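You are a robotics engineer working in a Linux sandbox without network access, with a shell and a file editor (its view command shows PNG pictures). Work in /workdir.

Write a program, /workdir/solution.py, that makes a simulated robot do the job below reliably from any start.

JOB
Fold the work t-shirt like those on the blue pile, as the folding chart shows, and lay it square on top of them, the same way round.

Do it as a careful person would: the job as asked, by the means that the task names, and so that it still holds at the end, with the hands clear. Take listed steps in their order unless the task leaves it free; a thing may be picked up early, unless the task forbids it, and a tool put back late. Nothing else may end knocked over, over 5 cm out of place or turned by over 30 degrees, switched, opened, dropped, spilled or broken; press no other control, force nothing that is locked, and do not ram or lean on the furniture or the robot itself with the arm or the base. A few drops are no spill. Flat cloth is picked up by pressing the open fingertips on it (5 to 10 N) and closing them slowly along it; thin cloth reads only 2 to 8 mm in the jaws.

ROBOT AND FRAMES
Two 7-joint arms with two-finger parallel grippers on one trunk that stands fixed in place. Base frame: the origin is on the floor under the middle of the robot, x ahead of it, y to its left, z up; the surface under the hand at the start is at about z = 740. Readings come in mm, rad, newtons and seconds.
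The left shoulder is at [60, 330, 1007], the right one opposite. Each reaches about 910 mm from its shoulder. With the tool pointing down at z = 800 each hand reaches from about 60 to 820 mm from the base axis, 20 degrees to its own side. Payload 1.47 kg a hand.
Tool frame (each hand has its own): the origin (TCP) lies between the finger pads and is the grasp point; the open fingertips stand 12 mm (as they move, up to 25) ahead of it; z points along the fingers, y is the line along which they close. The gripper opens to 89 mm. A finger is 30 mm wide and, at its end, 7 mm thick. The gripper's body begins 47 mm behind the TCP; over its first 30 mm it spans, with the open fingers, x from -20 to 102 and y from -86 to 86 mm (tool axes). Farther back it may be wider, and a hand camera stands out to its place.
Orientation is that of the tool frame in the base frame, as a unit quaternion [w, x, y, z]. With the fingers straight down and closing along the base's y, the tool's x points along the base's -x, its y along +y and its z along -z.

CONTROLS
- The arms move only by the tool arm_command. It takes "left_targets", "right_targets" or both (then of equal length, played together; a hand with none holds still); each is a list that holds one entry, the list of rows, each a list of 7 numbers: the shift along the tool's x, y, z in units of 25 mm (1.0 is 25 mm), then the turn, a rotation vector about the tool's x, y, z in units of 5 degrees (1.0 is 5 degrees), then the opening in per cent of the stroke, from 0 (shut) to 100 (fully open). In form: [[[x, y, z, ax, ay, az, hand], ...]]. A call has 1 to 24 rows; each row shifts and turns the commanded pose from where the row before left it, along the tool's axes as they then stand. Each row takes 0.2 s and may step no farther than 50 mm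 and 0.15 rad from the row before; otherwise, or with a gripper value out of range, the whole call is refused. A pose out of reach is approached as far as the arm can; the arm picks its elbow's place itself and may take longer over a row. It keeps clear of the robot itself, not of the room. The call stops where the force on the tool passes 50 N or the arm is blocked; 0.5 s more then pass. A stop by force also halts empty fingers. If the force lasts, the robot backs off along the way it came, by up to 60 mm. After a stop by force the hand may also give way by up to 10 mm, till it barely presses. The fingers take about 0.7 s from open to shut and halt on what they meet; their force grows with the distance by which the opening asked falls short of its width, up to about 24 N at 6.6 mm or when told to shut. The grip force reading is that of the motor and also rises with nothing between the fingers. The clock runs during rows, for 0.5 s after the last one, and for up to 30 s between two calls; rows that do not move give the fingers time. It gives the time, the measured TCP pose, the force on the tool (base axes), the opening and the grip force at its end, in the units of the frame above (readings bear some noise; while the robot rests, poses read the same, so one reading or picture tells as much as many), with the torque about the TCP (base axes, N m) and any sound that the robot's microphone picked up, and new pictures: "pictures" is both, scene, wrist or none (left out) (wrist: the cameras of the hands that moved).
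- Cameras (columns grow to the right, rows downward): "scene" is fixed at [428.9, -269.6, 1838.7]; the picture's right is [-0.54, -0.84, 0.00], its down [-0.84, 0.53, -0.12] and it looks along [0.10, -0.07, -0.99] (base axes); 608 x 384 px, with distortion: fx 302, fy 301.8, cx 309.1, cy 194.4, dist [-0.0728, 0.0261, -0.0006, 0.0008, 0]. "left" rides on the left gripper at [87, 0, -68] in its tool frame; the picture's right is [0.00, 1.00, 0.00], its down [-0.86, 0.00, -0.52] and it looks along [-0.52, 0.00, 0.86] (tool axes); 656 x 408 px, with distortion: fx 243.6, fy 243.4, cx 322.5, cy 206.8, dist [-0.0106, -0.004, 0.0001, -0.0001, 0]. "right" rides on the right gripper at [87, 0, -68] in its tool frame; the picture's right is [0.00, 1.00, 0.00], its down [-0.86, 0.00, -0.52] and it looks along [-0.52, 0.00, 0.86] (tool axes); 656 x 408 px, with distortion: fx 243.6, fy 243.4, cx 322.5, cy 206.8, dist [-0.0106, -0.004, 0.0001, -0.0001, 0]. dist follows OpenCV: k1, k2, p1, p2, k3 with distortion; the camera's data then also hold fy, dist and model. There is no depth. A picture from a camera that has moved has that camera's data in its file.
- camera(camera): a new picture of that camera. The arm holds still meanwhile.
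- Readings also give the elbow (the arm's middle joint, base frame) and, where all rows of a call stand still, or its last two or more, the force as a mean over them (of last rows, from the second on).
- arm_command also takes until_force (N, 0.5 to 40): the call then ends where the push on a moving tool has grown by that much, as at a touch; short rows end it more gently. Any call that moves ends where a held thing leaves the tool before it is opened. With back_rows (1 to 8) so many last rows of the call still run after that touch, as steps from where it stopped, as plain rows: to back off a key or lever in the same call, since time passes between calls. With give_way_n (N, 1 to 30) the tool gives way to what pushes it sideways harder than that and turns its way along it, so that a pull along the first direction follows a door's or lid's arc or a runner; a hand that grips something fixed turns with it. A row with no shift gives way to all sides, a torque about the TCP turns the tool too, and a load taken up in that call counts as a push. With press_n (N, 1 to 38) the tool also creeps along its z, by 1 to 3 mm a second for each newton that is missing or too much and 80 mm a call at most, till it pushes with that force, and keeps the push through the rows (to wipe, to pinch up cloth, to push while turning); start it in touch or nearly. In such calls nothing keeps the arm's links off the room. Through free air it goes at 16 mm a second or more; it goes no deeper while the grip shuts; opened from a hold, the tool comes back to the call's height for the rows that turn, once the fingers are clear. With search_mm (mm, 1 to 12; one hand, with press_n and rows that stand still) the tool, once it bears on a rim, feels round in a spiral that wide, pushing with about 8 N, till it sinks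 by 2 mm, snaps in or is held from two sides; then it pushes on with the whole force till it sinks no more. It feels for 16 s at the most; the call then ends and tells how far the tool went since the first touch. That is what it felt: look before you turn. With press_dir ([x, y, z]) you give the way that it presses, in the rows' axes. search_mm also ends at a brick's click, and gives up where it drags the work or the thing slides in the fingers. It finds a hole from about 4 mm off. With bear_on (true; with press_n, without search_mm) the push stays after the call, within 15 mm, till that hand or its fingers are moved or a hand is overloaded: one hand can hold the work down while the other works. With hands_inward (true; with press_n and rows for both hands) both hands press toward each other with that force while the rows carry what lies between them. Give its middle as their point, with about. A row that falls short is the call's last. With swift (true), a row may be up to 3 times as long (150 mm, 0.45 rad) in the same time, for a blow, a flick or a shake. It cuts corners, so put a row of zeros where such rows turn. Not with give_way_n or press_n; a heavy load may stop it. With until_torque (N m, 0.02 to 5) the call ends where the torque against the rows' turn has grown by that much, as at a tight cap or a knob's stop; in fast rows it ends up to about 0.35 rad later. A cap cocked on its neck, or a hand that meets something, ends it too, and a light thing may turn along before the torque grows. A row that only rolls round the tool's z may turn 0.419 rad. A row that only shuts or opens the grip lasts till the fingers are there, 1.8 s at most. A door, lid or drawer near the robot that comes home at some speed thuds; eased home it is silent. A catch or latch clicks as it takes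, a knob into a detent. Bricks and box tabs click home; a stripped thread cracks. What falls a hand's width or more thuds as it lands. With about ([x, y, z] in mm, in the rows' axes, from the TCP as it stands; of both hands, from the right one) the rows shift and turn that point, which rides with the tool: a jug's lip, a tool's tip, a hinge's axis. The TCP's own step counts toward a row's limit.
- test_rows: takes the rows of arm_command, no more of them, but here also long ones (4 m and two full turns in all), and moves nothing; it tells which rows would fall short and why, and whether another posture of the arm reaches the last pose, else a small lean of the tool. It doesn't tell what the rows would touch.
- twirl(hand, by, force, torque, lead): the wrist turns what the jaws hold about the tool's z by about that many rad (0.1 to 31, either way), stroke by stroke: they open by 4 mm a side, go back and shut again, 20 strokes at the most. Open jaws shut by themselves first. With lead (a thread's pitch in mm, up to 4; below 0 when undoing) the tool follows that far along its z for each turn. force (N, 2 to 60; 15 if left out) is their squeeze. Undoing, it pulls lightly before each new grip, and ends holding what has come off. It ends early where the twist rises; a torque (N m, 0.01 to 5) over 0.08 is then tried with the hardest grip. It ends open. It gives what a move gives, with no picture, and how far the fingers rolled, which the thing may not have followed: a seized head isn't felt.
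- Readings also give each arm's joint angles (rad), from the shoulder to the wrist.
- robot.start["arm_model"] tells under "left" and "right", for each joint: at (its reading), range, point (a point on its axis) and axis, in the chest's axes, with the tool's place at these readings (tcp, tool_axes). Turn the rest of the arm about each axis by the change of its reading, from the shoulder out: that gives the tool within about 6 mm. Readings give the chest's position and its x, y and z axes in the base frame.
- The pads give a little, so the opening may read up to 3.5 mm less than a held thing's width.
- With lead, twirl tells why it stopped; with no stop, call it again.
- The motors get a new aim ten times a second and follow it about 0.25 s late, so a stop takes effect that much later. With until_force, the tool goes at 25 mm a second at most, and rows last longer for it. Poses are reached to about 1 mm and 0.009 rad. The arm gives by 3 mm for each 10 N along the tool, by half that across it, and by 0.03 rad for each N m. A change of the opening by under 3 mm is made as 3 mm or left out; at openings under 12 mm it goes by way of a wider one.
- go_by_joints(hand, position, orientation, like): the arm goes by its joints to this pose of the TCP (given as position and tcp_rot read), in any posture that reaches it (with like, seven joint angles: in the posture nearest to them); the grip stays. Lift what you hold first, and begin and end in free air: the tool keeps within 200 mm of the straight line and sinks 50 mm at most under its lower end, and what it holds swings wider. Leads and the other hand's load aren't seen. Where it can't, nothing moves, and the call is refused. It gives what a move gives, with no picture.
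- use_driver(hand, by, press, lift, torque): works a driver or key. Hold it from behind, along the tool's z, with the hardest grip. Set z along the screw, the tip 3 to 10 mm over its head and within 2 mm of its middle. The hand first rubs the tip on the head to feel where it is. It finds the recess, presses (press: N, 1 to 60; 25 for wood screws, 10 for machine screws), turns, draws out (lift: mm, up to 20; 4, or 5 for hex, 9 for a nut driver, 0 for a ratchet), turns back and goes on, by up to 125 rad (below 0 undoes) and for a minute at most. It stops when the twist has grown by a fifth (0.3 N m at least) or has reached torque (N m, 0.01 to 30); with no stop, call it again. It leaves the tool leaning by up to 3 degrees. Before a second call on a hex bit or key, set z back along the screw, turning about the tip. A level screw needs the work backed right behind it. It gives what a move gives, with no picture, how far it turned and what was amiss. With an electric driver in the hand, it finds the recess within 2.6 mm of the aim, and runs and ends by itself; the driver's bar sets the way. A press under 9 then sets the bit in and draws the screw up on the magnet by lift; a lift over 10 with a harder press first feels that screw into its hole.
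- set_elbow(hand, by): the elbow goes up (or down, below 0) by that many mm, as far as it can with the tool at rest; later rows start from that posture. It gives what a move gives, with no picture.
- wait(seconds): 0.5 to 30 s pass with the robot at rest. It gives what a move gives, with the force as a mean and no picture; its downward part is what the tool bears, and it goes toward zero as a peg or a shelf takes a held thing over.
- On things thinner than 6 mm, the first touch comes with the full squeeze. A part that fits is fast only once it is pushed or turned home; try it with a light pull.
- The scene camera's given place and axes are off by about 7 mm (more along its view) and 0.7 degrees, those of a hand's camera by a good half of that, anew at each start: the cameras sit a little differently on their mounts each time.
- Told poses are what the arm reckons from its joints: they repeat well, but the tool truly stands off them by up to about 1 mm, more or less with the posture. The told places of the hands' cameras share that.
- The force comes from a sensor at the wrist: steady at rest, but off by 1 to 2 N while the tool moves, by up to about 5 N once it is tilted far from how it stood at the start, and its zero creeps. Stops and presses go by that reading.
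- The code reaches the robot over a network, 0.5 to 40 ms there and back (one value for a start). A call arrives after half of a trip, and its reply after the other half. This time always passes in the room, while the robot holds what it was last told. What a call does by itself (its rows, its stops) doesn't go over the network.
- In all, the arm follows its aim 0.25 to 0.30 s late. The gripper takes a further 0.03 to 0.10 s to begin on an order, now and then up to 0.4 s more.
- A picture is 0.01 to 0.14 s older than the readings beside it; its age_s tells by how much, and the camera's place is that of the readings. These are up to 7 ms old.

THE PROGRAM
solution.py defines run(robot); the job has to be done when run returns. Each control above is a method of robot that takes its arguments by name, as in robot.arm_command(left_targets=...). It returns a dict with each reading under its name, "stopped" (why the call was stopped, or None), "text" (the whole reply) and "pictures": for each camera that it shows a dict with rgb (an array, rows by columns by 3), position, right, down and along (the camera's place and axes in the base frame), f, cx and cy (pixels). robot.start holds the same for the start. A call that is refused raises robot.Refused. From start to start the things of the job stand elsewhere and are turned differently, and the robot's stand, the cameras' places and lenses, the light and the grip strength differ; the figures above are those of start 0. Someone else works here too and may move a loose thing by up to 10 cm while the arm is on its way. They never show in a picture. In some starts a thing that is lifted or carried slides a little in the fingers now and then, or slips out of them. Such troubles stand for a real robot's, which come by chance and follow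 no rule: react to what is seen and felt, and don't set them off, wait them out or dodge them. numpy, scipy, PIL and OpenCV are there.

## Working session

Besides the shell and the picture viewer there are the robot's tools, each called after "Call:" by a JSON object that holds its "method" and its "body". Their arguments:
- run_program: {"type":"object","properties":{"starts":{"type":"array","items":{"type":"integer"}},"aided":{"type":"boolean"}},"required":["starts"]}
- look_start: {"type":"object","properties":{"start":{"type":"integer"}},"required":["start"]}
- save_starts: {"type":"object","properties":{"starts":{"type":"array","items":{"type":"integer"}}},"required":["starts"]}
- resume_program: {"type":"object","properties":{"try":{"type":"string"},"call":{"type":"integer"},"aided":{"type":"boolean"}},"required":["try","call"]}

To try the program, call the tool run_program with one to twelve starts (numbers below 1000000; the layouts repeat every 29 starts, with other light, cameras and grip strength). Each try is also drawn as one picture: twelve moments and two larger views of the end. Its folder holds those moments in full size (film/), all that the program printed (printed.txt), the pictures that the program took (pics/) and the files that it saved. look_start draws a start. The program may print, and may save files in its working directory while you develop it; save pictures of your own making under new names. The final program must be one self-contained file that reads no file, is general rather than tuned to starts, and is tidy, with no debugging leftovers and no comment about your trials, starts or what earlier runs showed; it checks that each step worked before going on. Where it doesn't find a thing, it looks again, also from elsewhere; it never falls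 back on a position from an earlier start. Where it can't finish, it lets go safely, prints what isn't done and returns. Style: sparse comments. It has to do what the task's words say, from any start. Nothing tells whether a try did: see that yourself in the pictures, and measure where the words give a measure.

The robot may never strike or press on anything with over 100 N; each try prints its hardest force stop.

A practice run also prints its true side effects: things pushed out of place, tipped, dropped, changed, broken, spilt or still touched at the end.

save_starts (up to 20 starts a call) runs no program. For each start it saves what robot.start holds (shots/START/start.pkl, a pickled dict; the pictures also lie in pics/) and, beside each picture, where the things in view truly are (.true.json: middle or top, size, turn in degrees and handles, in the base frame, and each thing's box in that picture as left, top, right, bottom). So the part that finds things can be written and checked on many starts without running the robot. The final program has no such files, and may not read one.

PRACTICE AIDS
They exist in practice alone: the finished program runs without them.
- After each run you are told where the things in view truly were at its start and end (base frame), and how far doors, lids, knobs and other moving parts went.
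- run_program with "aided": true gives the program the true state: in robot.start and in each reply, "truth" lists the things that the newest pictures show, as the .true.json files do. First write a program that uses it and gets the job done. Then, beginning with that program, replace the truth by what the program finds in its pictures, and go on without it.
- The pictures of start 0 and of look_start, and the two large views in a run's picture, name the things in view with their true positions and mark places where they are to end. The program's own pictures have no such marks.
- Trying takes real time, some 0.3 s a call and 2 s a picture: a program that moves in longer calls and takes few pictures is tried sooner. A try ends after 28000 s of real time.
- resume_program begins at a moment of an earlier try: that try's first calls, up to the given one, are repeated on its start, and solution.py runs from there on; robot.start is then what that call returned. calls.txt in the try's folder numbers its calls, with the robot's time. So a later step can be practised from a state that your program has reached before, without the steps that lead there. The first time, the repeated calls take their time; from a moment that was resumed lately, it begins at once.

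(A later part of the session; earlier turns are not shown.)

```bash
cd /workdir/dev; cat p5_job.py
```

```text
# ---------------------------------------------------------------- the job

# Half the folded shirt's width, and how far from its middle the sides are creased at shoulder and hem.
FOLD = 138.0
SHOULDER_FOLD = 133.0
HEM_FOLD = 119.0
FAR, NEAR = -1, 1
SWAY_ROWS = 14
LOOK_OFFSETS = ((0, 0), (50, -40), (-40, -60))


class Folder(Worker):
    """Each step looks first: it returns True if its work is done, else it does it and is called again."""

    def __init__(self, robot):
        super().__init__(robot)
        self.shirt = self.pile = self.home = self.plan = self.near = None
        self.round, self.loaded = 0, False

    def achieve(self, step, *args):
        """Repeats a step till it is done; after trouble the hands let go and look from elsewhere."""
        offsets = list(LOOK_OFFSETS)
        for self.round in range(6):
            self.offset = np.array(offsets[0], float)
            try:
                if step(*args):
                    return
            except Trouble as trouble:
                offsets.pop(0)
                if not offsets:
                    raise
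                print(f"Trying again: {trouble}.")
                self.let_go()
            self.plan = None
        raise Trouble("repeating the step does not help")

    def look_at_shirt(self, top):
        if self.plan is None:
            F = self.shirt
            self.plan = Plan(self.look(left=np.minimum(F.at(0, top), (np.inf, 340)), right=F.at(0, top + 360)))
        axis = cells(self.shirt.at(0, np.arange(100, 300, 10)))
        return next((m for m in blobs(self.plan) if probe(m.astype(float), axis).mean() > 0.5), None)

    def survey(self, top=200):
        """The shirt's region and its depth map."""
        mask = self.look_at_shirt(top)
        if mask is None:
            raise Trouble("the shirt is not where it was laid")
        return mask, depth_map(mask)

    def refit(self, depth, *parts):
        """Moves the shirt's frame to where parts of its outline fit, if they do; gives the share that fits."""
        frame, share = fit_outline(depth, self.shirt, *joined(*parts))
        if share > 0.35:
            self.shirt = frame
        return share

    def side_at(self, depth, s, b):
        """The a of the shirt's outline on one side."""
        F = self.shirt
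        return F.of(outline_along(depth, F.at(s * FOLD, b), s * F.left, 150))[0]

    def end_at(self, depth, a, b, way):
        """The b of the shirt's outline near a place, toward the collar (way 1) or the hem (-1)."""
        F = self.shirt
        return F.of(outline_along(depth, F.at(a, b), way * F.up, 120))[1]

    def centre(self, depth, last):
        """Sets the shirt's frame between its folded sides, which have to be straight down to b = last."""
        F, bs = self.shirt, np.linspace(70, last, 12)
        near, far = (np.array([self.side_at(depth, s, b) for b in bs]) for s in (NEAR, FAR))
        if np.percentile(np.abs(near - far - FOLD - HEM_FOLD), 80) > 55:
            raise Trouble("the sides are not folded straight")
        slope, a = least_squares(lambda v: v[0] * bs + v[1] - (near + far) / 2, [0, 0], loss="soft_l1", f_scale=3).x
        self.shirt = F = Frame(F.at(a, 0), F.angle - math.degrees(slope))
        top = np.median([self.end_at(depth, a, 20, 1) - np.interp(abs(a), *LAID_LINE.T) for a in range(-100, 101, 10)])
        self.shirt = Frame(F.at(0, top), F.angle)
        return self.shirt

    def find_things(self):
        """Looks over the whole table; gives the shirt's region."""
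        arms, first = self.arms, {"right": (480, -560), "left": (520, 420)}
        arms.move({h: changed(arms.at[h], z=1150) for h in HANDS})
        for h, xy in first.items():
            arms.reposture(h, self.lookout(h, xy))
        views = self.look(**first) + self.look(left=(560, 150), right=(560, -210))
        plan = Plan(views)
        self.near = near_edge(plan)
        share, self.pile, _ = find_pile(Plan(views, PILE_TOP - 20))
        if share < 0.55:
            raise Trouble("the pile is not to be seen")
        for mask in blobs(plan):
            if probe(mask.astype(float), cells([self.pile.at(0, PILE_MIDDLE)]))[0] < 0.5:
                return mask
        raise Trouble("the shirt is not to be seen")

    def lies_spread(self):
        mask = self.look_at_shirt(200)
        if mask is None:
            return False
        if shows_print(self.plan, mask):
            raise Trouble("the shirt lies face up")
        # Where the table's edge is far from the robot, the near side hangs over it.
        sides = [side(s * HALF_BODY, 340, 620) for s in ((FAR, NEAR) if self.near < 260 else (FAR,))]
        return self.refit(depth_map(mask), across(BODY_LENGTH, 120), *sides) > 0.55

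    def spread(self):
        """Takes the shirt by the shoulders and lays it out face down, with the collar to the left."""
        if self.shirt is not None and self.lies_spread():
            return True
        mask = self.find_things()
        F, share = find_shoulders(mask)
        if share < 0.45:
            raise Trouble("the shirt's shoulders are not to be seen")
        flip, depth, pinches = 1 if self.shirt is None else -1, depth_map(mask), []
        for h, s in (("left", flip), ("right", -flip)):
            out = unit(F.angle + s * 14)
            edge = outline_along(depth, F.at(s * 235, np.interp(235, *TOP_LINE.T)), out)
            pinches.append(Pinch(h, edge, -out, F.angle + flip * 90, deep=37))
        self.arms.move({p.hand: changed(p.pose(), z=950) for p in pinches})
        self.pinch(*pinches)
        self.lay(*pinches)

    def lay(self, left, right):
        half, bearing = length(left.spot - right.spot) / 2, heading(left.spot - right.spot)

        def both(middle, angle, z, slack=1, twist=0, splay=0):
            return {p.hand: pose(middle + s * (half - slack) * unit(angle), z, angle + s * (180 + twist) + p.skew, 0,
                                 s * splay * unit(angle)) for p, s in ((left, 1), (right, -1))}

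        x, hang, turning = 490 if self.near < 225 else 505, BODY_LENGTH - 96, abs(bearing) > 40
        top = TABLE + hang + 40
        first = SHOULDER["left"][1] - math.sqrt(825 ** 2 - (x + half - SHOULDER["left"][0]) ** 2)
        last = first + hang + 5
        self.arms.move(both((left.spot + right.spot) / 2, bearing, 830, slack=4), both((520, 50), 90 * turning, 1130),
                       both((500, 30), 60 * turning, top - 20), both((x, -40), 30 * turning, top + 10, twist=10),
                       both((x, first + 40), 0, top + 10, twist=10), both((x, first), 0, top, twist=10) | {"step": 15},
                       {"rows": 6})
        self.shirt = Frame((x, last + 96), 90)
        self.arms.move(both((x, first + 45), 0, top - 50, twist=10), both((x, last - 200), 0, 935, twist=10, splay=30),
                       both((x, last), 0, TABLE + 16, slack=0, twist=10, splay=30), step=40)
        self.release(HANDS, unit(90), 20)

    def open_shoulders(self):
        """Brushes the shoulders flat where they have fallen back over the shirt."""
        (_, depth), F = self.survey(), self.shirt
        top = np.interp(128, *LAID_LINE.T)
        lacks = {a: self.end_at(depth, a, 70, 1) - top for a in (FAR * 128, NEAR * 128)}
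        fallen = {a: lack for a, lack in lacks.items() if lack > max(20, 10 * self.round)}
        if not fallen:
            if self.refit(depth, top_line(190, LAID_LINE), side(-HALF_BODY, 340, 620)) < 0.35:
                raise Trouble("the shirt does not lie flat")
            return True
        self.arms.reposture("right", pose(F.at(0, 450), 950, -180, 30, 12 * F.up))
        for a, lack in fallen.items():
            self.sweep(a, top, lack)

    def sweep(self, a, top, lack):
        """The right hand holds the shirt down while the shut left one slides under the fallen part and on."""
        F, arms = self.shirt, self.arms
        first, low = top + 2 * lack + 20, TABLE + 6.5 - 0.5 * min(self.round, 2)
        hold = standing("right", pose(F.at(0.8 * a, 450), 0, -180, 30, 12 * F.up), TABLE - 1)
        off, high = {"right": changed(hold, z=800)}, low + 0.14 * lack

        def brush(b, z, lean, gap=0):
            return {"left": pose(F.at(a, b), z, 180, gap, lean * F.up)}

        arms.move({"left": changed(arms.at["left"], gap=0)}, brush(first + 5, 800, 10) | off,
                  brush(first + 5, 770, 10) | {"right": changed(hold, z=hold[2] + 8)},
                  brush(first, low + 1, 10) | {"right": hold, "rows": 2})
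        # A finger that snags in a crease would drag the shirt along, so the stroke ends at a light pull.
        arms.move(brush(top + 1.6 * lack, low, 10), brush(top + 0.9 * lack, high, 5), brush(top - 25, high - 2, -10),
                  step=25, skips=0, until_force=1.8)
        b = F.of(arms.at["left"][:2])[1] + (8 if arms.reply["stopped"] else -15)
        arms.move(brush(b, 785, 0, 20), brush(b, 815, 0, 20) | off, step=25)

    def fold_side(self, s):
        """Folds one side in by shoulder and hem; the far side also draws the shirt fully onto the table."""
        (_, depth), F = self.survey(), self.shirt
        if self.round and all(s * self.side_at(depth, s, b) < FOLD + 45 for b in (400, 500, 600)):
            if s == FAR:
                self.refit(depth, top_line(130, LAID_LINE), side(-(FOLD + HEM_FOLD) / 2, 360, 620, -HEM_FOLD))
            return True
        out, G = s * F.left, F
        lines = SHOULDER_FOLD, HEM_FOLD - 3 if s == FAR else self.side_at(depth, FAR, 610) + 2 * HEM_FOLD - 3
        # Where creases have drawn the hem's corner in, it is pulled out to its place.
        short = np.clip(BODY_LENGTH - 30 - self.end_at(depth, s * 170, BODY_LENGTH - 30, -1), 0, 60)
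        width = s * self.side_at(depth, s, 610 - short)
        slack = np.array([s * np.clip(HALF_BODY - 10 - width, 0, 40), short])
        pinches = [Pinch("left", F.at(s * 240, 125), -out, 90, gap=40, rise=0),
                   Pinch("right", F.at(s * width, 610 - short), -out, 90)]
        self.pinch(*pinches, watch=False)
        if length(slack) > 8:
            lifted = changed(self.arms.at["right"], z=TABLE + 10)
            self.arms.move({"right": lifted}, {"right": changed(lifted, F.at(*1.3 * slack) - F.origin)}, step=15)
        if s == FAR:
            by = {"left": 565 - F.at(0, 125)[0], "right": max(515, self.near + 265) - F.at(0, 610)[0]}
            at = self.arms.at
            self.arms.move({h: changed(at[h], z=TABLE + 10) for h in HANDS},
                           {h: changed(at[h], (by[h] + 18) * out, z=TABLE + 10) for h in HANDS}, step=20)
            chest, hem = F.at(0, 125) + by["left"] * out, F.at(0, 610) + by["right"] * out
            self.shirt = G = Frame(chest + 125 * unit(heading(chest - hem)), heading(chest - hem))
        goals = {}
        for p, stretch, line in zip(pinches, ((0, -3), slack + (0, 3)), lines):
            a, b = F.of((p.spot + p.grip) / 2) + stretch
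            goals[p.hand] = pose(G.at(2 * s * line - a, b), TABLE + 12, p.yaw + G.angle - F.angle, 0)
        self.swing(goals, 40)
        self.release(HANDS, -out, 35)

    def fold_sleeves(self):
        (mask, _), F = self.survey(), self.shirt
        points, done = F.of(GRID[mask & (GRID[..., 0] > self.near + 25)]), True
        for s in (FAR, NEAR):
            a, b = points[(points[:, 1] < 380) & (s * points[:, 0] > FOLD + 20 + 8 * self.round)].T
            if len(a) < 20:
                continue
            tip, line, done = (s * a).max(), 2 * FOLD - 216, False
            b = b[s * a > tip - 30].mean()
            p = Pinch("left", F.at(s * tip, b), -s * F.left, 90)
            self.pinch(p, least=1.0)
            goal = pose(F.at(s * (2 * line - tip + 35), b), TABLE + 15, p.yaw, 0)
            self.swing({"left": goal}, 0.6 * (tip - line - 29))
            self.release(["left"], -s * F.left, 35)
        return done

    def take_end(self, depth, b, inset, least, cant=0.0, **how):
        """Pinches both corners of the end that lies near b; gives the pinches."""
        F, pinches = self.shirt, []
        for h, s, aside in (("right", NEAR, (-80, -120)), ("left", FAR, (0, 0))):
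            a = self.side_at(depth, s, b - 40) - s * inset
            pinches.append(Pinch(h, F.at(a, self.end_at(depth, a, b, -1)), F.up, 0, cant=cant * (s == NEAR), **how))
            self.arms.reposture(h, changed(pinches[-1].pose(), aside, z=880))
        self.pinch(*pinches, least=least)
        return pinches

    def fold_hem(self):
        """Lifts the hem, draws the shirt toward the middle of the table and lays the hem below the collar."""
        (mask, depth), F, arms = self.survey(200 if self.round == 0 else 100), self.shirt, self.arms
        if np.percentile(F.of(GRID[mask])[:, 1], 99) < 500:
            self.centre(depth, 320)
            if not all(abs(self.end_at(depth, a, PILE_LENGTH, -1) - PILE_LENGTH) < 40 for a in (-100, 0, 100)):
                raise Trouble("the folded shirt has not the length of the others")
            return True
        F = self.centre(depth, 620)
        pinches = self.take_end(depth, BODY_LENGTH, 23, 3.0, cant=-8, gap=62, deep=50, rise=5, scoop=10)
        middle, held = np.mean([F.of(p.spot) for p in pinches], 0)

        def both(frame, b, z, shift=0, lean=0):
            return {p.hand: pose(frame.at(F.of(p.spot)[0] + shift, b), z, p.yaw, 0, lean * F.up * (p.hand == "right"))
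                    for p in pinches}

        arms.move(both(F, held, 800), both(F, held - 15, 1080, 15, 25), both(F, held - 215, 1000, 15, 25), {"rows": 2},
                  step=30, pictures="wrist")
        self.check_grip(HANDS)
        cloth = Plan(self.views()).cloth
        a, b = F.of(GRID[cloth]).T
        guess = Frame(F.at(0, np.percentile(b[(np.abs(a) < 100) & (b > 0)], 0.1)), F.angle)
        shoulders = joined(top_line(130, LAID_LINE), side(FOLD, 70, 200), side(-FOLD, 70, 200))
        G, _ = fit_outline(depth_map(cloth), guess, *shoulders)
        self.shirt = G = Frame(G.at(0, 60) + 60 * F.up, F.angle)
        aside = 6 - middle
        arms.move(both(G, 275, 935, aside, 25), both(G, 185, 850, aside, 25), both(G, 135, TABLE + 28, aside, 12),
                  step=30)
        self.smooth_off(F.up, (0, TABLE + 21), (60, TABLE + 21), (70, TABLE + 110))

    def look_at_pile(self):
        """Finds the pile anew; gives the frame of its topmost shirt, its points and the top view."""
        views, arms, middle = [], self.arms, self.pile.at(0, PILE_MIDDLE)
        if length(arms.at["right"][:2] - middle) > 300:
            arms.reposture("right", self.lookout("right", middle + (0, -55)))
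        for aside in (-55, 110, -180):
            views += self.look(right=middle + (0, aside))
            plan = Plan(views, PILE_TOP + (10 if self.loaded else -20))
            share, frame, points = find_pile(plan, self.pile.angle)
            if share > (0.3 if self.loaded else 0.6):
                return frame, points, plan
        raise Trouble("the pile is not to be seen")

    def slide_pile(self, goal):
        """Slides the pile sideways by the foot of its lowest shirt."""
        (self.pile, points, _), arms = self.look_at_pile(), self.arms
        P = Frame(self.pile.at(0, PILE_MIDDLE) + PILE_MIDDLE * goal.up, goal.angle)

        def beyond(frame, s):
            return np.percentile(s * frame.of(points)[:, 0], 99.7) - HALF_PILE

        s, astray = max((1, -1), key=lambda s: beyond(goal, s)), goal.of(P.origin)[1]
        if beyond(goal, s) < 24 + 4 * self.round:
            if abs(astray) < (32 if self.loaded else 90) and abs(wrap(self.pile.angle - goal.angle)) < 15:
                return True
            # Lengthwise the pile is moved in a zigzag.
            goal, s = Frame(goal.at(110, astray / 2), goal.angle), -1
        # The fingers straddle the line that the pile's middle is to follow, so that it does not swing round.
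        a, b = goal.of(P.origin)
        aim = PILE_MIDDLE + HALF_PILE * np.clip(b / max(abs(a), 60), -0.4, 0.4)

        def pusher(frame, off, z=None):
            beside = frame.at(s * (HALF_PILE + 15 + off), aim)
            p = pose(beside, TABLE, frame.angle - 180 + s * 90, OPEN, -s * 8 * frame.left)
            return {"right": standing("right", p, TABLE + 3) if z is None else changed(p, z=z)}

        clear = max(beyond(P, s), 0) + 28
        arms.move(pusher(P, clear, 1000), pusher(P, clear, PILE_TOP + 45))
        if arms.move(pusher(P, clear, TABLE + 15), until_force=8)["stopped"]:
            raise Trouble("the hand met something beside the pile")
        arms.move(pusher(P, clear) | {"rows": 2}, pusher(P, 5), pusher(goal, 5), step=22, until_force=20)
        self.pile = Frame(goal.origin + arms.at["right"][:2] - pusher(goal, 5)["right"][:2], goal.angle)
        arms.move(pusher(self.pile, 40, TABLE + 9), pusher(self.pile, 40, 950))

    def fetch_pile(self):
        """Brings the pile to where both hands reach over it."""
        if self.home is None:
            self.home = self.look_at_pile()[0]
        x = self.home.at(0, PILE_MIDDLE)[0]
        spot = max(x + np.clip(470 - x, -50, 50), self.near + 200), self.shirt.at(0, PILE_LENGTH)[1] - 250
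        return self.slide_pile(Frame(spot + PILE_MIDDLE * self.home.up, self.home.angle))

    def turn_over(self):
        """Lifts the shirt by its fold and lays it on the pile, collar first and face up."""
        mask, arms, P = self.look_at_shirt(100), self.arms, self.pile
        if mask is None:
            return True
        depth = depth_map(mask)
        F = self.centre(depth, 320)
        pinches = self.take_end(depth, PILE_LENGTH, 34, 5.0, gap=70, deep=50, rise=9, scoop=14)
        middle, held = np.mean([F.of(p.spot) for p in pinches], 0)
        turn, hang = wrap(P.angle + 180 - F.angle, 90), held + 8

        def both(place, share, z, lean=0):
            """Both hands with a share of the turn made; they part a little to keep the fold taut."""
            G, poses = Frame(place, F.angle + share * turn), {}
            for p in pinches:
                a, b = (F.of(p.spot) - (middle, held)) * (1 + 0.036 * share, 1 - 2 * share)
                poses[p.hand] = pose(G.at(a, b), z, p.yaw + share * turn, 0, lean * G.up * (p.hand == "right"))
            return poses

        high, lifted, first = PILE_TOP + hang + 55, F.at(middle, held - 180), P.at(-5, -80)
        last = PILE_MIDDLE + held / 2 - 15
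        arms.move(both(F.at(middle, held), 0, 800, 5), both(F.at(middle, held - 80), 0.1, 930, 25),
                  both(lifted, 0.25, high, 25), step=30)
        self.check_grip(HANDS, 3.0)
        carry = [both(lifted + t * (first - lifted) - (50 * math.sin(math.pi * t), 0), 0.25 + 0.75 * t, high,
                      max(25 - 60 * t, 0)) for t in np.linspace(0.2, 1, 5)]
        arms.move(*carry, {"rows": SWAY_ROWS}, step=30)
        self.check_grip(HANDS, 3.0)
        # The collar is lowered beyond the pile and drawn onto it, so that it ends flat.
        arms.move(both(first, 1, PILE_TOP + hang), both(P.at(0, last - 150), 1, PILE_TOP + 85), step=25)
        arms.move(both(P.at(0, last - 25), 1, PILE_TOP + 35), both(P.at(0, last), 1, PILE_TOP + 17), step=20)
        self.loaded = True
        # A longer stroke would drag the whole shirt along.
        self.smooth_off(-P.up, (0, PILE_TOP + 17), (22, PILE_TOP + 17), (65, PILE_TOP + 60), (70, PILE_TOP + 105))

    def check_stack(self):
        """Looks whether the shirt lies face up and within the outline that the pile had."""
        (_, points, plan), P = self.look_at_pile(), self.pile
        outmost = np.percentile(np.abs(P.of(points) - (0, PILE_MIDDLE)), 99.8, axis=0)
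        if max(outmost - (HALF_PILE, PILE_LENGTH / 2)) > 28:
            raise Trouble("the shirt stands out over the pile")
        if not self.loaded or not shows_print(plan, length(GRID - P.at(0, PILE_MIDDLE)) < HALF_PILE):
            raise Trouble("the shirt's front does not show on the pile")
        return True

    def work(self, *steps):
        """Does the steps in their order; where one fails, lets go and tells what is left undone."""
        for k, (_, *step) in enumerate(steps):
            try:
                self.achieve(*step)
            except Exception as trouble:
                print(f"Stopped: {trouble}. Not done: {'; '.join(what for what, *_ in steps[k:])}.")
                with suppress(Exception):
                    self.let_go()
                return False
        return True


def run(robot):
    folder = Folder(robot)
    done = folder.work(("lay the shirt out face down", folder.spread),
                       ("brush its shoulders flat", folder.open_shoulders),
                       ("fold the far side in", folder.fold_side, FAR),
                       ("fold the near side in", folder.fold_side, NEAR),
                       ("fold the sleeves in", folder.fold_sleeves),
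                       ("fold the hem up", folder.fold_hem),
                       ("bring the pile within reach", folder.fetch_pile),
                       ("turn the shirt over onto the pile", folder.turn_over),
                       ("have it lie square and face up", folder.check_stack))
    if folder.home is not None:
        done &= folder.work(("slide the pile back to its place", folder.slide_pile, folder.home))
    if done:
        print("The shirt lies folded on the pile.")
```

```bash
cd /workdir/dev; cat ft2.py; cat dbg.py; cat var.py; cat /tmp/ed.py | head -30; cat fu.py; cat hm2.py
```

```text
from off import *
D=[(os.path.basename(p)[3:-4],)+pickle.load(open(p,'rb')) for p in sorted(glob.glob('/tmp/ft_*.pkl'))]
far=side(-HALF_BODY,340,620); nr=side(HALF_BODY,340,620); top=top_line(190,LAID_LINE)
def A(depth,F,near): return fit_outline(depth,F,*joined(top,far))
def B(depth,F,near): return fit_outline(depth,F,*joined(top,far,*([nr] if near<260 else [])))
def C(depth,F,near): return fit_outline(depth,F,*joined(top,far,across(BODY_LENGTH,120),*([nr] if near<260 else [])))
def body(depth,F,near):
    return fit_outline(depth,F,*joined(far,across(BODY_LENGTH,120),*([nr] if near<260 else [])))
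def prior(k):
    def f(depth,F,near):
        points,normal=joined(top,far)
        def fit(frame,width):
            off=[probe(depth,cells(frame.at(*(points+s*normal).T)))+s for s in (-6,6)]
            return np.exp(-0.25*(off[0]**2+off[1]**2)/width**2).mean()-k*((F.of(frame.origin)[0]-8)/20)**2
        r,_=best_frame(lambda fr:fit(fr,24),F,(6,6,1.5),.05)
        return best_frame(lambda fr:fit(fr,8),r,(6,6,1.5),.05)
    return f
V=dict(first=lambda d,F,n:(F,0),A=A,B=B,C=C,body=body,p3=prior(.03),p10=prior(.1))
E={k:[] for k in V}
for name,depth,o,ang,neck,near,g in D:
    F=Frame(o,ang); row=[]
    for k,f in V.items():
        G,s=f(depth,F,near); e=G.of(neck[:2]); E[k].append(e[0]); row.append('%s %4d %5.1f %.2f'%(k,e[0],G.angle,s))
    print(name[4:],int(near),' | '.join(row))
for k,e in E.items(): print(k,'mean %.1f sd %.1f max %d'%(np.mean(e),np.std(e),np.abs(e-np.mean(e)).max()))


import time, json
T0 = time.time()
def log(*a):
    with open("log.txt", "a") as f:
        print(*a, file=f)

def things(r):
    t = r.get("truth") or []
    return t["things"] if isinstance(t, dict) else t

def note(A, tag, full=False):
    r = A.reply
    t = next((x for x in things(r) if x["name"] == "work t-shirt"), None)
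    log("%-8s t=%.0f real=%d" % (tag, r["time_s"], time.time() - T0), " | ".join("%s w=%.1f miss=%.1f" % (h[0], r[h + "_width"], A.miss(h)) for h in HANDS),
        *([np.array(t["own_corners"], int).tolist(), np.array(t["neck"], int).tolist(), t["top_z"]] if t else []))
    if full and t:
        log("   T", json.dumps({"tag": tag, "shirt": t, "pile": [x for x in things(r) if x["name"].startswith("folded")]}))

PIC = [0]
_send = Arms.send
def send(self, path, pictures, options):
    done = _send(self, path, pictures, options)
    for line in self.reply["text"].split("\n"):
        if not line.startswith(("stops so far", "time_s", "left_", "right_", "chest", "truth", "left joints", "right joints")):
            log("  !", "t=%.1f" % self.reply["time_s"], line[:220])
    if self.reply["stopped"] and "reach" not in self.reply["stopped"] and "as much as" not in self.reply["stopped"]:
        for h in path[0]:
            log("   stop", h, *[np.round(self.reply[h + k], 2).tolist() for k in ("_position", "_wrist_force", "_ft_torque", "_joint angles", "_elbow")], tool_poses(h, path[-1][h])[0].round())
    return done
Arms.send = send

def hook(cls, name, after=None, before=None):
    f = getattr(cls, name)
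    def g(self, *a, **k):
        if before: before(self, *a, **k)
        r = f(self, *a, **k)
        if after: after(self, r, *a, **k)
        return r
    g.__name__ = name
    setattr(cls, name, g)

fr = lambda F: "%s %.1f" % (F.origin.round(), F.angle)
hook(Worker, "check_grip", before=lambda W, *a, **k: note(W.arms, "grip"))
hook(Folder, "achieve", before=lambda W, step, *a: log("--", step.__name__, *[x for x in a if isinstance(x, int)], "t=%.0f" % W.arms.reply["time_s"]))
hook(Worker, "let_go", before=lambda W: log("LET GO", __import__("traceback").format_exc()[-430:]))
hook(Folder, "sweep", before=lambda W, a, top, lack: log("lack", a, round(lack)))
hook(Worker, "look", before=lambda W, **k: log("swivel", {h: round(W.arms.elbow_swivel(h)) for h in k}), after=lambda W, r, **k: log("swivel after", {h: round(W.arms.elbow_swivel(h)) for h in k}))
hook(Folder, "refit", after=lambda W, r, *a: log("refit", fr(W.shirt), round(r, 2)))
def after_centre(W, F, depth, last):
    log("centre", fr(F), [[round(W.side_at(depth, s, b)) for s in (1, -1)] for b in np.linspace(70, last, 5 if last > 400 else 3)],
        [round(W.end_at(depth, a, last + 45, -1)) for a in (-100, 0, 100)])
hook(Folder, "centre", after=after_centre)
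_find_pile = find_pile
def find_pile(*a):
    s, P, pts = _find_pile(*a)
    log("pile", P and (P.at(0, 178).round(), round(P.angle, 1)), round(s, 2))
    return s, P, pts
def after_pile(W, r):
    P, loaded = r[0], W.loaded
    log('   out', (np.percentile(np.abs(W.pile.of(r[1]) - (0, PILE_MIDDLE)), 99.8, axis=0) - (HALF_PILE, PILE_LENGTH / 2)).round())
    log("   true", [(np.array(x["centre"], int).tolist(), x["yaw"]) for x in things(W.arms.reply) if x["name"].startswith("folded")], "extent", np.percentile(P.of(r[1])[:, 0], [0.3, 99.7]).round())
    if loaded:
        note(W.arms, "on pile" if not getattr(W, "seen", 0) else "end", True)
        log("   P", json.dumps({"tag": "on pile" if not getattr(W, "seen", 0) else "end", "position": np.array(W.arms.reply["pictures"]["right"]["position"]).tolist()}))
        if not getattr(W, "seen", 0) and PROFILE:
            A, c = W.arms, P.at(0, 178)
            back = A.at["left"]
            both = lambda dx, z: {h: pose(c + (dx, s * 330), z, s * 270, OPEN, (0, -s * 45)) for h, s in (("left", 1), ("right", -1))}
            home = dict(A.at)
            try:
                for dx in (-70, 70):
                    A.move({"right": changed(W.lookout("right", c + (dx, -55)), z=1030)}, {"rows": 2}, pictures="wrist")
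                    log("   S", json.dumps(np.array(A.reply["pictures"]["right"]["position"]).tolist()))
                A.move(both(-30, 1000))
                A.move(both(0, 830), {"rows": 2}, pictures="wrist")
                A.move(both(-30, 1000), home)
            except Trouble:
                W.let_go()
        W.seen = 1
hook(Folder, "look_at_pile", after=after_pile)
def before_pinch(W, *ps, **k):
    log("pinch", [(p.spot.round().tolist(), int(p.skew)) for p in ps])
hook(Worker, "pinch", before=before_pinch)
_fs = Folder.fold_side
def fold_side(W, s):
    depth = W.survey()[1]
    try:
        log("corner", s, round(W.end_at(depth, s * 170, 645, -1)), round(W.side_at(depth, s, 580)))
    except Trouble:
        pass
    return _fs(W, s)
Folder.fold_side = fold_side
hook(Worker, "smooth_off", before=lambda W, *a: note(W.arms, "down", W.loaded), after=lambda W, r, *a: note(W.arms, "off", W.loaded))
PROFILE = False
_run = run
def run(robot):
    v = VARIANTS[round(10 * robot.start["left_position"][0]) % len(VARIANTS)]
    log("variant   ", v)
    globals().update(v)
    try:
        _run(robot)
    except Exception:
        import traceback
        log(traceback.format_exc()[-700:])
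        print("FAILED")
VARIANTS = [dict()]
import re
def sub(f, old, new, n=1):
    s = open(f).read()
    assert s.count(old) >= 1, (f, old)
    assert n == 0 or s.count(old) == n, (f, old, s.count(old))
    open(f, "w").write(s.replace(old, new))

# ---- arms
sub("p1_arms.py", """                self.sent[h] = (aim + place) / 2, aim_axes * Rotation.from_rotvec((aim_axes.inv() * axes).as_rotvec() / 2)
""", """                halfway = Rotation.from_rotvec((aim_axes.inv() * axes).as_rotvec() / 2)
                self.sent[h] = (aim + place) / 2, aim_axes * halfway
""")
sub("p1_arms.py", """            self.reply = self.robot.go_by_joints(hand=hand, position=place.tolist(), orientation=[w, x, y, z], like=like)
""", """            self.reply = self.robot.go_by_joints(hand=hand, position=place.tolist(), orientation=[w, x, y, z],
                                                 like=like)
""")
# ---- eyes
sub("p2_eyes.py", """            finger = np.array([(x, s * (gap / 2 + y), z) for x in (-19, 19) for y, z in ((-2, tip), (12, tip), (-2, -40), (40, -40))])
            cv2.fillConvexPoly(self.clear, cv2.convexHull(pixels(picture, in_camera(finger, mount)).astype(np.int32)), 0)
""", """            finger = np.array([(x, s * (gap / 2 + y), z)
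                               for x in (-19, 19) for y, z in ((-2, tip), (12, tip), (-2, -40), (40, -40))])
            corners = pixels(picture, in_camera(finger, mount)).astype(np.int32)
            cv2.fillConvexPoly(self.clear, cv2.convexHull(corners), 0)
""")
# ---- find
sub("p3_find.py", """def find_shoulders(mask):""", """def best_frame(fit, start, steps, fine):
    \"\"\"The frame near a start that a function likes best, and that function's value.\"\"\"
    v = np.r_[start.origin, start.angle]
    best = minimize(lambda v: -fit(Frame(v[:2], v[2])), v, method="Nelder-Mead",
                    options={"initial_simplex": np.vstack([v, v + np.diag(steps)]), "xatol": fine, "fatol": fine / 500})
from off import *
# fu.py RUN: packet on the pile right after it was laid, with the pile's top shirt as found just before (needs no log)
ims=[];labs=[]
for d in [x for r in sys.argv[1:] for x in dirs(r)]:
    G=groups(d); solo=[not os.path.exists(f'{d}/pics/{g}_left.png') for g in G]
    k=max(i for i,s in enumerate(solo) if not s and any(solo[i:]) and any(solo[:i]) and views(d,[G[i]])[0].place[2]>1200)
    before=max(i for i in range(k) if solo[i]); after=min(i for i in range(k,len(G)) if solo[i])
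    s,P,_=find_pile(Plan(views(d,[G[before]]),PILE_TOP-20),0)
    plan=Plan(views(d,[G[after]]),float(os.environ.get('Z',812)))
    s2,Q,_=find_pile(Plan(views(d,[G[after]]),PILE_TOP+10),0)
    res=float(os.environ.get('RES',1.25))
    a,b=np.meshgrid(np.arange(200,-200,-res),np.arange(-50,420,res))
    uv=cells(P.origin+a[...,None]*P.left-b[...,None]*P.up).astype(np.float32)
    med=np.median(plan.rgb[plan.cloth].max(1))
    im=np.ascontiguousarray(np.clip(255*(cv2.remap(plan.rgb,uv,None,cv2.INTER_CUBIC).clip(0)*(160/med)/255)**0.9,0,255).astype(np.uint8)[...,::-1])
    px=lambda a,b:(int((200-a)/res),int((b+50)/res))
    cv2.rectangle(im,px(143,-8),px(-143,364),(0,255,0),1)
    print(os.path.basename(d),G[before],G[after],'pile %.1f'%P.angle,'packet turn %.1f'%(Q.angle-P.angle),'neck',P.of(Q.at(0,0)).round(),'foot',P.of(Q.at(0,362)).round(),round(s2,2))
    ims.append(im);labs.append(os.path.basename(d)[4:])
sheet(ims,int(os.environ.get('C',4)),'/workdir/v/a.png',labs)
from off import *
# hm2.py RUN: height map of the packet on the pile from the program's own pictures (needs no log)
ims=[];labs=[]
for d in [x for r in sys.argv[1:] for x in dirs(r)]:
    G=groups(d); solo=[not os.path.exists(f'{d}/pics/{g}_left.png') for g in G]
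    if not any(solo): continue
    k=max(i for i,s in enumerate(solo) if not s and any(solo[i:]) and any(solo[:i]) and views(d,[G[i]])[0].place[2]>1200)
    before=max(i for i in range(k) if solo[i]); after=min(i for i in range(k,len(G)) if solo[i])
    s,P,_=find_pile(Plan(views(d,[G[before]]),PILE_TOP-20),0)
    V=[views(d,[G[k]])[-1],views(d,[G[after]])[-1]]
    top=None
    if os.path.exists(d+'/log.txt'):
        top=[float(l.split()[-1])-799 for l in open(d+'/log.txt') if l.startswith('on pile')][0]
    res=1.25
    a,b=np.meshgrid(np.arange(200,-200,-res),np.arange(-50,420,res))
    xy=P.origin+a[...,None]*P.left-b[...,None]*P.up
    zs=np.arange(795,850,1.0); sc=[]
    gr=[np.log(v.rgb.sum(2)+20).astype(np.float32) for v in V]
    gr=[cv2.GaussianBlur(g,(0,0),0.8)-cv2.GaussianBlur(g,(0,0),4) for g in gr]
    for z in zs:
        w=[cv2.remap(g,v.project(xy,z).astype(np.float32),None,cv2.INTER_LINEAR) for g,v in zip(gr,V)]
        w=[x/np.sqrt(cv2.GaussianBlur(x*x,(0,0),3)+1e-5) for x in w]
        sc.append(cv2.GaussianBlur(w[0]*w[1],(0,0),9))
    sc=np.array(sc); H=zs[sc.argmax(0)]-799; q=sc.max(0)
    H=cv2.medianBlur(H.astype(np.float32),5)
    inside=(abs(a)<115)&(b>35)&(b<340)
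    good=inside&(q>0.2)
    pc=np.percentile(H[good],[5,25,50,90,98])
    print(os.path.basename(d),'base %d'%length(V[0].place-V[1].place),'good %.2f'%(good.sum()/inside.sum()),'q %.2f'%np.median(q[inside]),pc,'true top',top)
    im=cv2.applyColorMap(np.clip((H-10)*255/35,0,255).astype(np.uint8),cv2.COLORMAP_TURBO); im[q<0.2]=0
    px=lambda a,b:(int((200-a)/res),int((b+50)/res))
    cv2.rectangle(im,px(143,-8),px(-143,364),(255,255,255),1)
    ims.append(im);labs.append(os.path.basename(d)[4:]+' top %s'%top)
sheet(ims,4,'/workdir/v/a.png',labs)
```

```bash
cd /workdir/dev; sed -i 's/^def prior(k):/def prior(k,bias=8):/; s/(F.of(frame.origin)\[0\]-8)/(F.of(frame.origin)[0]-bias)/; s/^V=dict.*/V=dict(first=lambda d,F,n:(F,0),A=A,p10=prior(.1),p10_0=prior(.1,0),p5_0=prior(.05,0),p7_0=prior(.07,0))/' ft2.py; time python3 ft2.py
```

```text
start1128 204 first   22  90.0 0.00 | A    5  92.3 0.78 | p10   11  91.5 0.77 | p10_0   20  90.4 0.75 | p5_0   14  91.2 0.76 | p7_0   14  91.1 0.76
start1130 206 first   18  89.8 0.00 | A    5  91.3 0.78 | p10    8  90.9 0.77 | p10_0   14  90.1 0.76 | p5_0   13  90.3 0.77 | p7_0   14  90.1 0.76
start1131 302 first   27  87.5 0.00 | A   10  89.5 0.85 | p10   18  88.5 0.84 | p10_0   23  87.9 0.82 | p5_0   19  88.4 0.83 | p7_0   22  87.9 0.83
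start1132 206 first   19  90.1 0.00 | A   19  89.7 0.84 | p10   14  90.3 0.83 | p10_0   19  89.7 0.84 | p5_0   19  89.7 0.84 | p7_0   19  89.7 0.84
start1133 206 first   22  90.4 0.00 | A    8  92.5 0.75 | p10   16  91.5 0.75 | p10_0   19  91.1 0.75 | p5_0   18  91.2 0.75 | p7_0   19  91.2 0.75
start1134 306 first   26  87.3 0.00 | A   49  82.9 0.54 | p10   24  85.4 0.45 | p10_0   29  84.8 0.47 | p5_0   36  84.1 0.49 | p7_0   30  84.7 0.48
start1135 204 first    9  90.5 0.00 | A    1  90.9 0.85 | p10    1  90.9 0.85 | p10_0    5  90.4 0.84 | p5_0    3  90.7 0.84 | p7_0    5  90.4 0.84
start1136 304 first   23  88.2 0.00 | A   11  89.9 0.82 | p10   18  89.0 0.82 | p10_0   20  88.8 0.82 | p5_0   23  88.3 0.82 | p7_0   23  88.3 0.82
start1137 204 first    9  90.1 0.00 | A   -8  91.8 0.86 | p10   -2  91.1 0.85 | p10_0    0  90.9 0.82 | p5_0   -2  91.1 0.83 | p7_0   -1  91.1 0.82
start1138 204 first    3  89.4 0.00 | A    7  89.0 0.59 | p10   -1  90.2 0.58 | p10_0    4  89.3 0.58 | p5_0    5  89.2 0.58 | p7_0    5  89.2 0.58
start1139 256 first    5  91.4 0.00 | A   17  89.9 0.72 | p10    3  91.7 0.68 | p10_0    7  91.2 0.70 | p5_0    8  91.1 0.70 | p7_0    8  91.1 0.70
start1140 204 first   14  91.4 0.00 | A   21  90.1 0.73 | p10    8  91.7 0.72 | p10_0   14  90.9 0.72 | p5_0   15  90.8 0.72 | p7_0   15  90.8 0.72
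start1141 208 first   32  89.2 0.00 | A   26  89.8 0.78 | p10   26  89.8 0.78 | p10_0   29  89.4 0.78 | p5_0   26  89.7 0.78 | p7_0   26  89.7 0.78
start1143 206 first   20  91.6 0.00 | A   14  91.8 0.75 | p10   12  92.0 0.75 | p10_0   19  91.2 0.75 | p5_0   19  91.2 0.75 | p7_0   19  91.2 0.75
start1144 206 first   32  88.8 0.00 | A   16  90.6 0.76 | p10   24  89.6 0.75 | p10_0   28  89.1 0.74 | p5_0   27  89.3 0.74 | p7_0   28  89.2 0.74
start1145 306 first   14  87.8 0.00 | A    8  88.6 0.67 | p10    5  89.1 0.67 | p10_0   12  88.1 0.67 | p5_0   12  88.1 0.67 | p7_0   12  88.1 0.67
start1146 206 first   20  90.3 0.00 | A   24  89.8 0.72 | p10   15  90.9 0.71 | p10_0   21  90.2 0.72 | p5_0   24  89.8 0.72 | p7_0   24  89.9 0.72
start1147 204 first   11  91.3 0.00 | A   13  90.9 0.69 | p10    6  91.7 0.69 | p10_0   12  91.0 0.69 | p5_0   10  91.2 0.69 | p7_0   13  91.0 0.69
start1148 206 first   20  89.7 0.00 | A    2  91.8 0.79 | p10    8  91.1 0.78 | p10_0   17  90.1 0.76 | p5_0   12  90.6 0.77 | p7_0   12  90.6 0.76
start1149 254 first   18  89.2 0.00 | A   14  89.9 0.81 | p10   12  90.1 0.81 | p10_0   18  89.3 0.81 | p5_0   18  89.3 0.81 | p7_0   18  89.3 0.81
start1150 304 first    6  87.5 0.00 | A  -38  92.5 0.55 | p10   -6  89.1 0.49 | p10_0    5  87.7 0.48 | p5_0    7  87.4 0.48 | p7_0    7  87.4 0.48
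start1151 204 first   15  90.3 0.00 | A    2  92.1 0.80 | p10    5  91.7 0.80 | p10_0   12  90.8 0.78 | p5_0   11  91.0 0.79 | p7_0   11  91.0 0.79
start1152 204 first    0  89.2 0.00 | A  -37  93.8 0.57 | p10  -15  91.5 0.52 | p10_0   -8  90.6 0.50 | p5_0   -9  90.7 0.51 | p7_0   -8  90.7 0.51
start1153 208 first   14  90.1 0.00 | A  -13  92.6 0.52 | p10    0  91.2 0.50 | p10_0   12  89.9 0.49 | p5_0   10  90.0 0.49 | p7_0   11  89.9 0.49
start1154 206 first   19  90.8 0.00 | A    7  91.9 0.80 | p10   12  91.3 0.80 | p10_0   15  90.9 0.79 | p5_0   13  91.2 0.79 | p7_0   14  91.1 0.79
start1155 206 first   11  92.3 0.00 | A    4  91.1 0.70 | p10    3  91.1 0.70 | p10_0    8  90.5 0.70 | p5_0    8  90.6 0.70 | p7_0    8  90.6 0.70
start1156 208 first    6  89.8 0.00 | A  -23  93.8 0.62 | p10   -7  91.9 0.58 | p10_0    0  91.1 0.56 | p5_0   -6  91.8 0.57 | p7_0   -4  91.7 0.56
start1157 206 first   18  90.4 0.00 | A   11  91.1 0.79 | p10   11  91.1 0.79 | p10_0   16  90.4 0.79 | p5_0   16  90.4 0.79 | p7_0   16  90.4 0.79
start1158 254 first   18  88.9 0.00 | A   16  89.0 0.74 | p10   12  89.6 0.73 | p10_0   17  88.9 0.74 | p5_0   16  89.0 0.74 | p7_0   17  88.9 0.74
start1159 206 first   18  90.5 0.00 | A    0  92.8 0.80 | p10    7  91.8 0.78 | p10_0   11  91.3 0.76 | p5_0    8  91.7 0.77 | p7_0   11  91.4 0.77
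start1160 302 first    7  89.2 0.00 | A   -5  90.7 0.89 | p10   -1  90.3 0.88 | p10_0    2  89.8 0.87 | p5_0    0  90.0 0.87 | p7_0    1  89.9 0.87
start1161 204 first   18  90.1 0.00 | A  -29  96.1 0.70 | p10    1  92.4 0.56 | p10_0    9  91.4 0.53 | p5_0    1  92.4 0.55 | p7_0    3  92.2 0.54
start1162 204 first   23  89.2 0.00 | A   18  89.7 0.80 | p10   16  89.9 0.80 | p10_0   20  89.4 0.79 | p5_0   19  89.6 0.80 | p7_0   19  89.5 0.79
start1163 306 first   21  88.5 0.00 | A    3  90.8 0.89 | p10    8  90.2 0.87 | p10_0   11  89.8 0.84 | p5_0    8  90.2 0.85 | p7_0   10  89.9 0.85
start1164 204 first   17  90.7 0.00 | A    7  92.0 0.82 | p10    9  91.8 0.82 | p10_0   15  91.1 0.81 | p5_0   12  91.4 0.81 | p7_0   12  91.4 0.81
start1165 304 first    3  90.3 0.00 | A    8  89.4 0.69 | p10   -2  90.8 0.69 | p10_0    3  90.0 0.70 | p5_0    3  90.0 0.70 | p7_0    3  90.0 0.70
start1166 204 first   14  90.1 0.00 | A    1  91.5 0.88 | p10    5  91.0 0.87 | p10_0    9  90.5 0.86 | p5_0    7  90.8 0.86 | p7_0    9  90.5 0.86
start1167 206 first   15  90.0 0.00 | A   12  90.4 0.68 | p10   10  90.5 0.68 | p10_0   15  90.0 0.68 | p5_0   14  90.0 0.68 | p7_0   15  90.0 0.68
start1168 256 first   16  89.9 0.00 | A   -2  92.1 0.79 | p10    4  91.2 0.77 | p10_0    9  90.6 0.75 | p5_0    6  90.9 0.76 | p7_0    7  90.8 0.76
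start1169 204 first   23  89.7 0.00 | A    8  91.6 0.76 | p10   13  90.8 0.75 | p10_0   19  90.1 0.74 | p5_0   18  90.2 0.75 | p7_0   18  90.2 0.74
start1170 208 first   23  91.4 0.00 | A   27  91.1 0.69 | p10   17  92.3 0.69 | p10_0   24  91.4 0.69 | p5_0   24  91.4 0.69 | p7_0   24  91.4 0.69
start1171 206 first   15  90.8 0.00 | A   -5  92.6 0.87 | p10    0  92.0 0.84 | p10_0    5  91.3 0.81 | p5_0   -1  92.1 0.82 | p7_0    4  91.4 0.82
start1172 204 first   -3  90.4 0.00 | A    0  89.9 0.90 | p10   -4  90.4 0.88 | p10_0   -1  90.0 0.90 | p5_0   -1  90.0 0.90 | p7_0   -1  90.0 0.90
start1173 202 first   27  89.9 0.00 | A   12  92.1 0.73 | p10   21  91.0 0.73 | p10_0   27  90.3 0.73 | p5_0   26  90.4 0.73 | p7_0   26  90.4 0.73
start1174 304 first   12  90.2 0.00 | A   17  89.8 0.75 | p10    6  91.2 0.74 | p10_0   12  90.5 0.75 | p5_0   12  90.5 0.75 | p7_0   12  90.5 0.75
start1175 206 first   16  91.8 0.00 | A   13  92.1 0.78 | p10   10  92.4 0.78 | p10_0   14  92.0 0.78 | p5_0   13  92.1 0.78 | p7_0   13  92.1 0.78
start1176 206 first    7  90.0 0.00 | A   -8  92.0 0.79 | p10   -4  91.6 0.78 | p10_0    1  90.8 0.75 | p5_0   -4  91.5 0.76 | p7_0    1  90.8 0.76
start1189 306 first   18  87.8 0.00 | A    3  89.9 0.73 | p10    6  89.5 0.72 | p10_0   11  88.9 0.70 | p5_0   10  89.1 0.71 | p7_0   10  89.0 0.70
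start1190 204 first    6  89.9 0.00 | A  -11  92.4 0.80 | p10   -4  91.7 0.79 | p10_0    0  91.2 0.76 | p5_0   -4  91.6 0.77 | p7_0   -2  91.4 0.77
start1191 204 first   20  89.5 0.00 | A   14  90.0 0.81 | p10   14  90.0 0.81 | p10_0   16  89.7 0.81 | p5_0   15  89.9 0.81 | p7_0   15  89.8 0.81
start1192 304 first    5  89.2 0.00 | A    0  89.6 0.79 | p10   -2  89.9 0.79 | p10_0    0  89.5 0.78 | p5_0    0  89.5 0.79 | p7_0    0  89.5 0.79
start1193 206 first   11  90.0 0.00 | A   66  81.7 0.65 | p10    7  90.2 0.59 | p10_0   13  89.3 0.60 | p5_0   13  89.2 0.60 | p7_0   13  89.3 0.60
start1194 304 first   11  90.9 0.00 | A    6  91.8 0.82 | p10    6  91.8 0.82 | p10_0   12  91.0 0.82 | p5_0    9  91.3 0.82 | p7_0    9  91.3 0.82
start1195 206 first   20  90.8 0.00 | A   11  91.8 0.75 | p10   12  91.7 0.75 | p10_0   21  90.6 0.75 | p5_0   21  90.6 0.75 | p7_0   21  90.6 0.75
start1196 208 first   11  91.2 0.00 | A   10  91.5 0.79 | p10    7  91.9 0.79 | p10_0   13  91.2 0.79 | p5_0   13  91.1 0.79 | p7_0   13  91.2 0.79
start1197 254 first    8  89.9 0.00 | A   -2  91.3 0.76 | p10   -1  91.2 0.75 | p10_0    4  90.4 0.73 | p5_0    0  90.9 0.74 | p7_0    1  90.9 0.74
start1198 208 first   22  90.2 0.00 | A   24  89.8 0.80 | p10   14  91.0 0.79 | p10_0   24  89.9 0.80 | p5_0   24  89.8 0.80 | p7_0   24  89.8 0.80
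start1199 204 first   16  90.9 0.00 | A   14  91.3 0.82 | p10   13  91.5 0.82 | p10_0   14  91.3 0.82 | p5_0   14  91.3 0.82 | p7_0   14  91.3 0.82
start1206 202 first    8  90.4 0.00 | A   14  89.7 0.63 | p10    4  90.8 0.62 | p10_0    8  90.3 0.62 | p5_0    8  90.3 0.62 | p7_0    8  90.3 0.62
first mean 15.6 sd 7.6 max 19
A mean 7.3 sd 16.7 max 59
p10 mean 7.6 sd 8.6 max 23
p10_0 mean 13.1 sd 8.2 max 21
p5_0 mean 11.8 sd 9.3 max 24
p7_0 mean 12.5 sd 8.6 max 21
real	0m5.670s
user	0m5.314s
sys	0m0.200s
```

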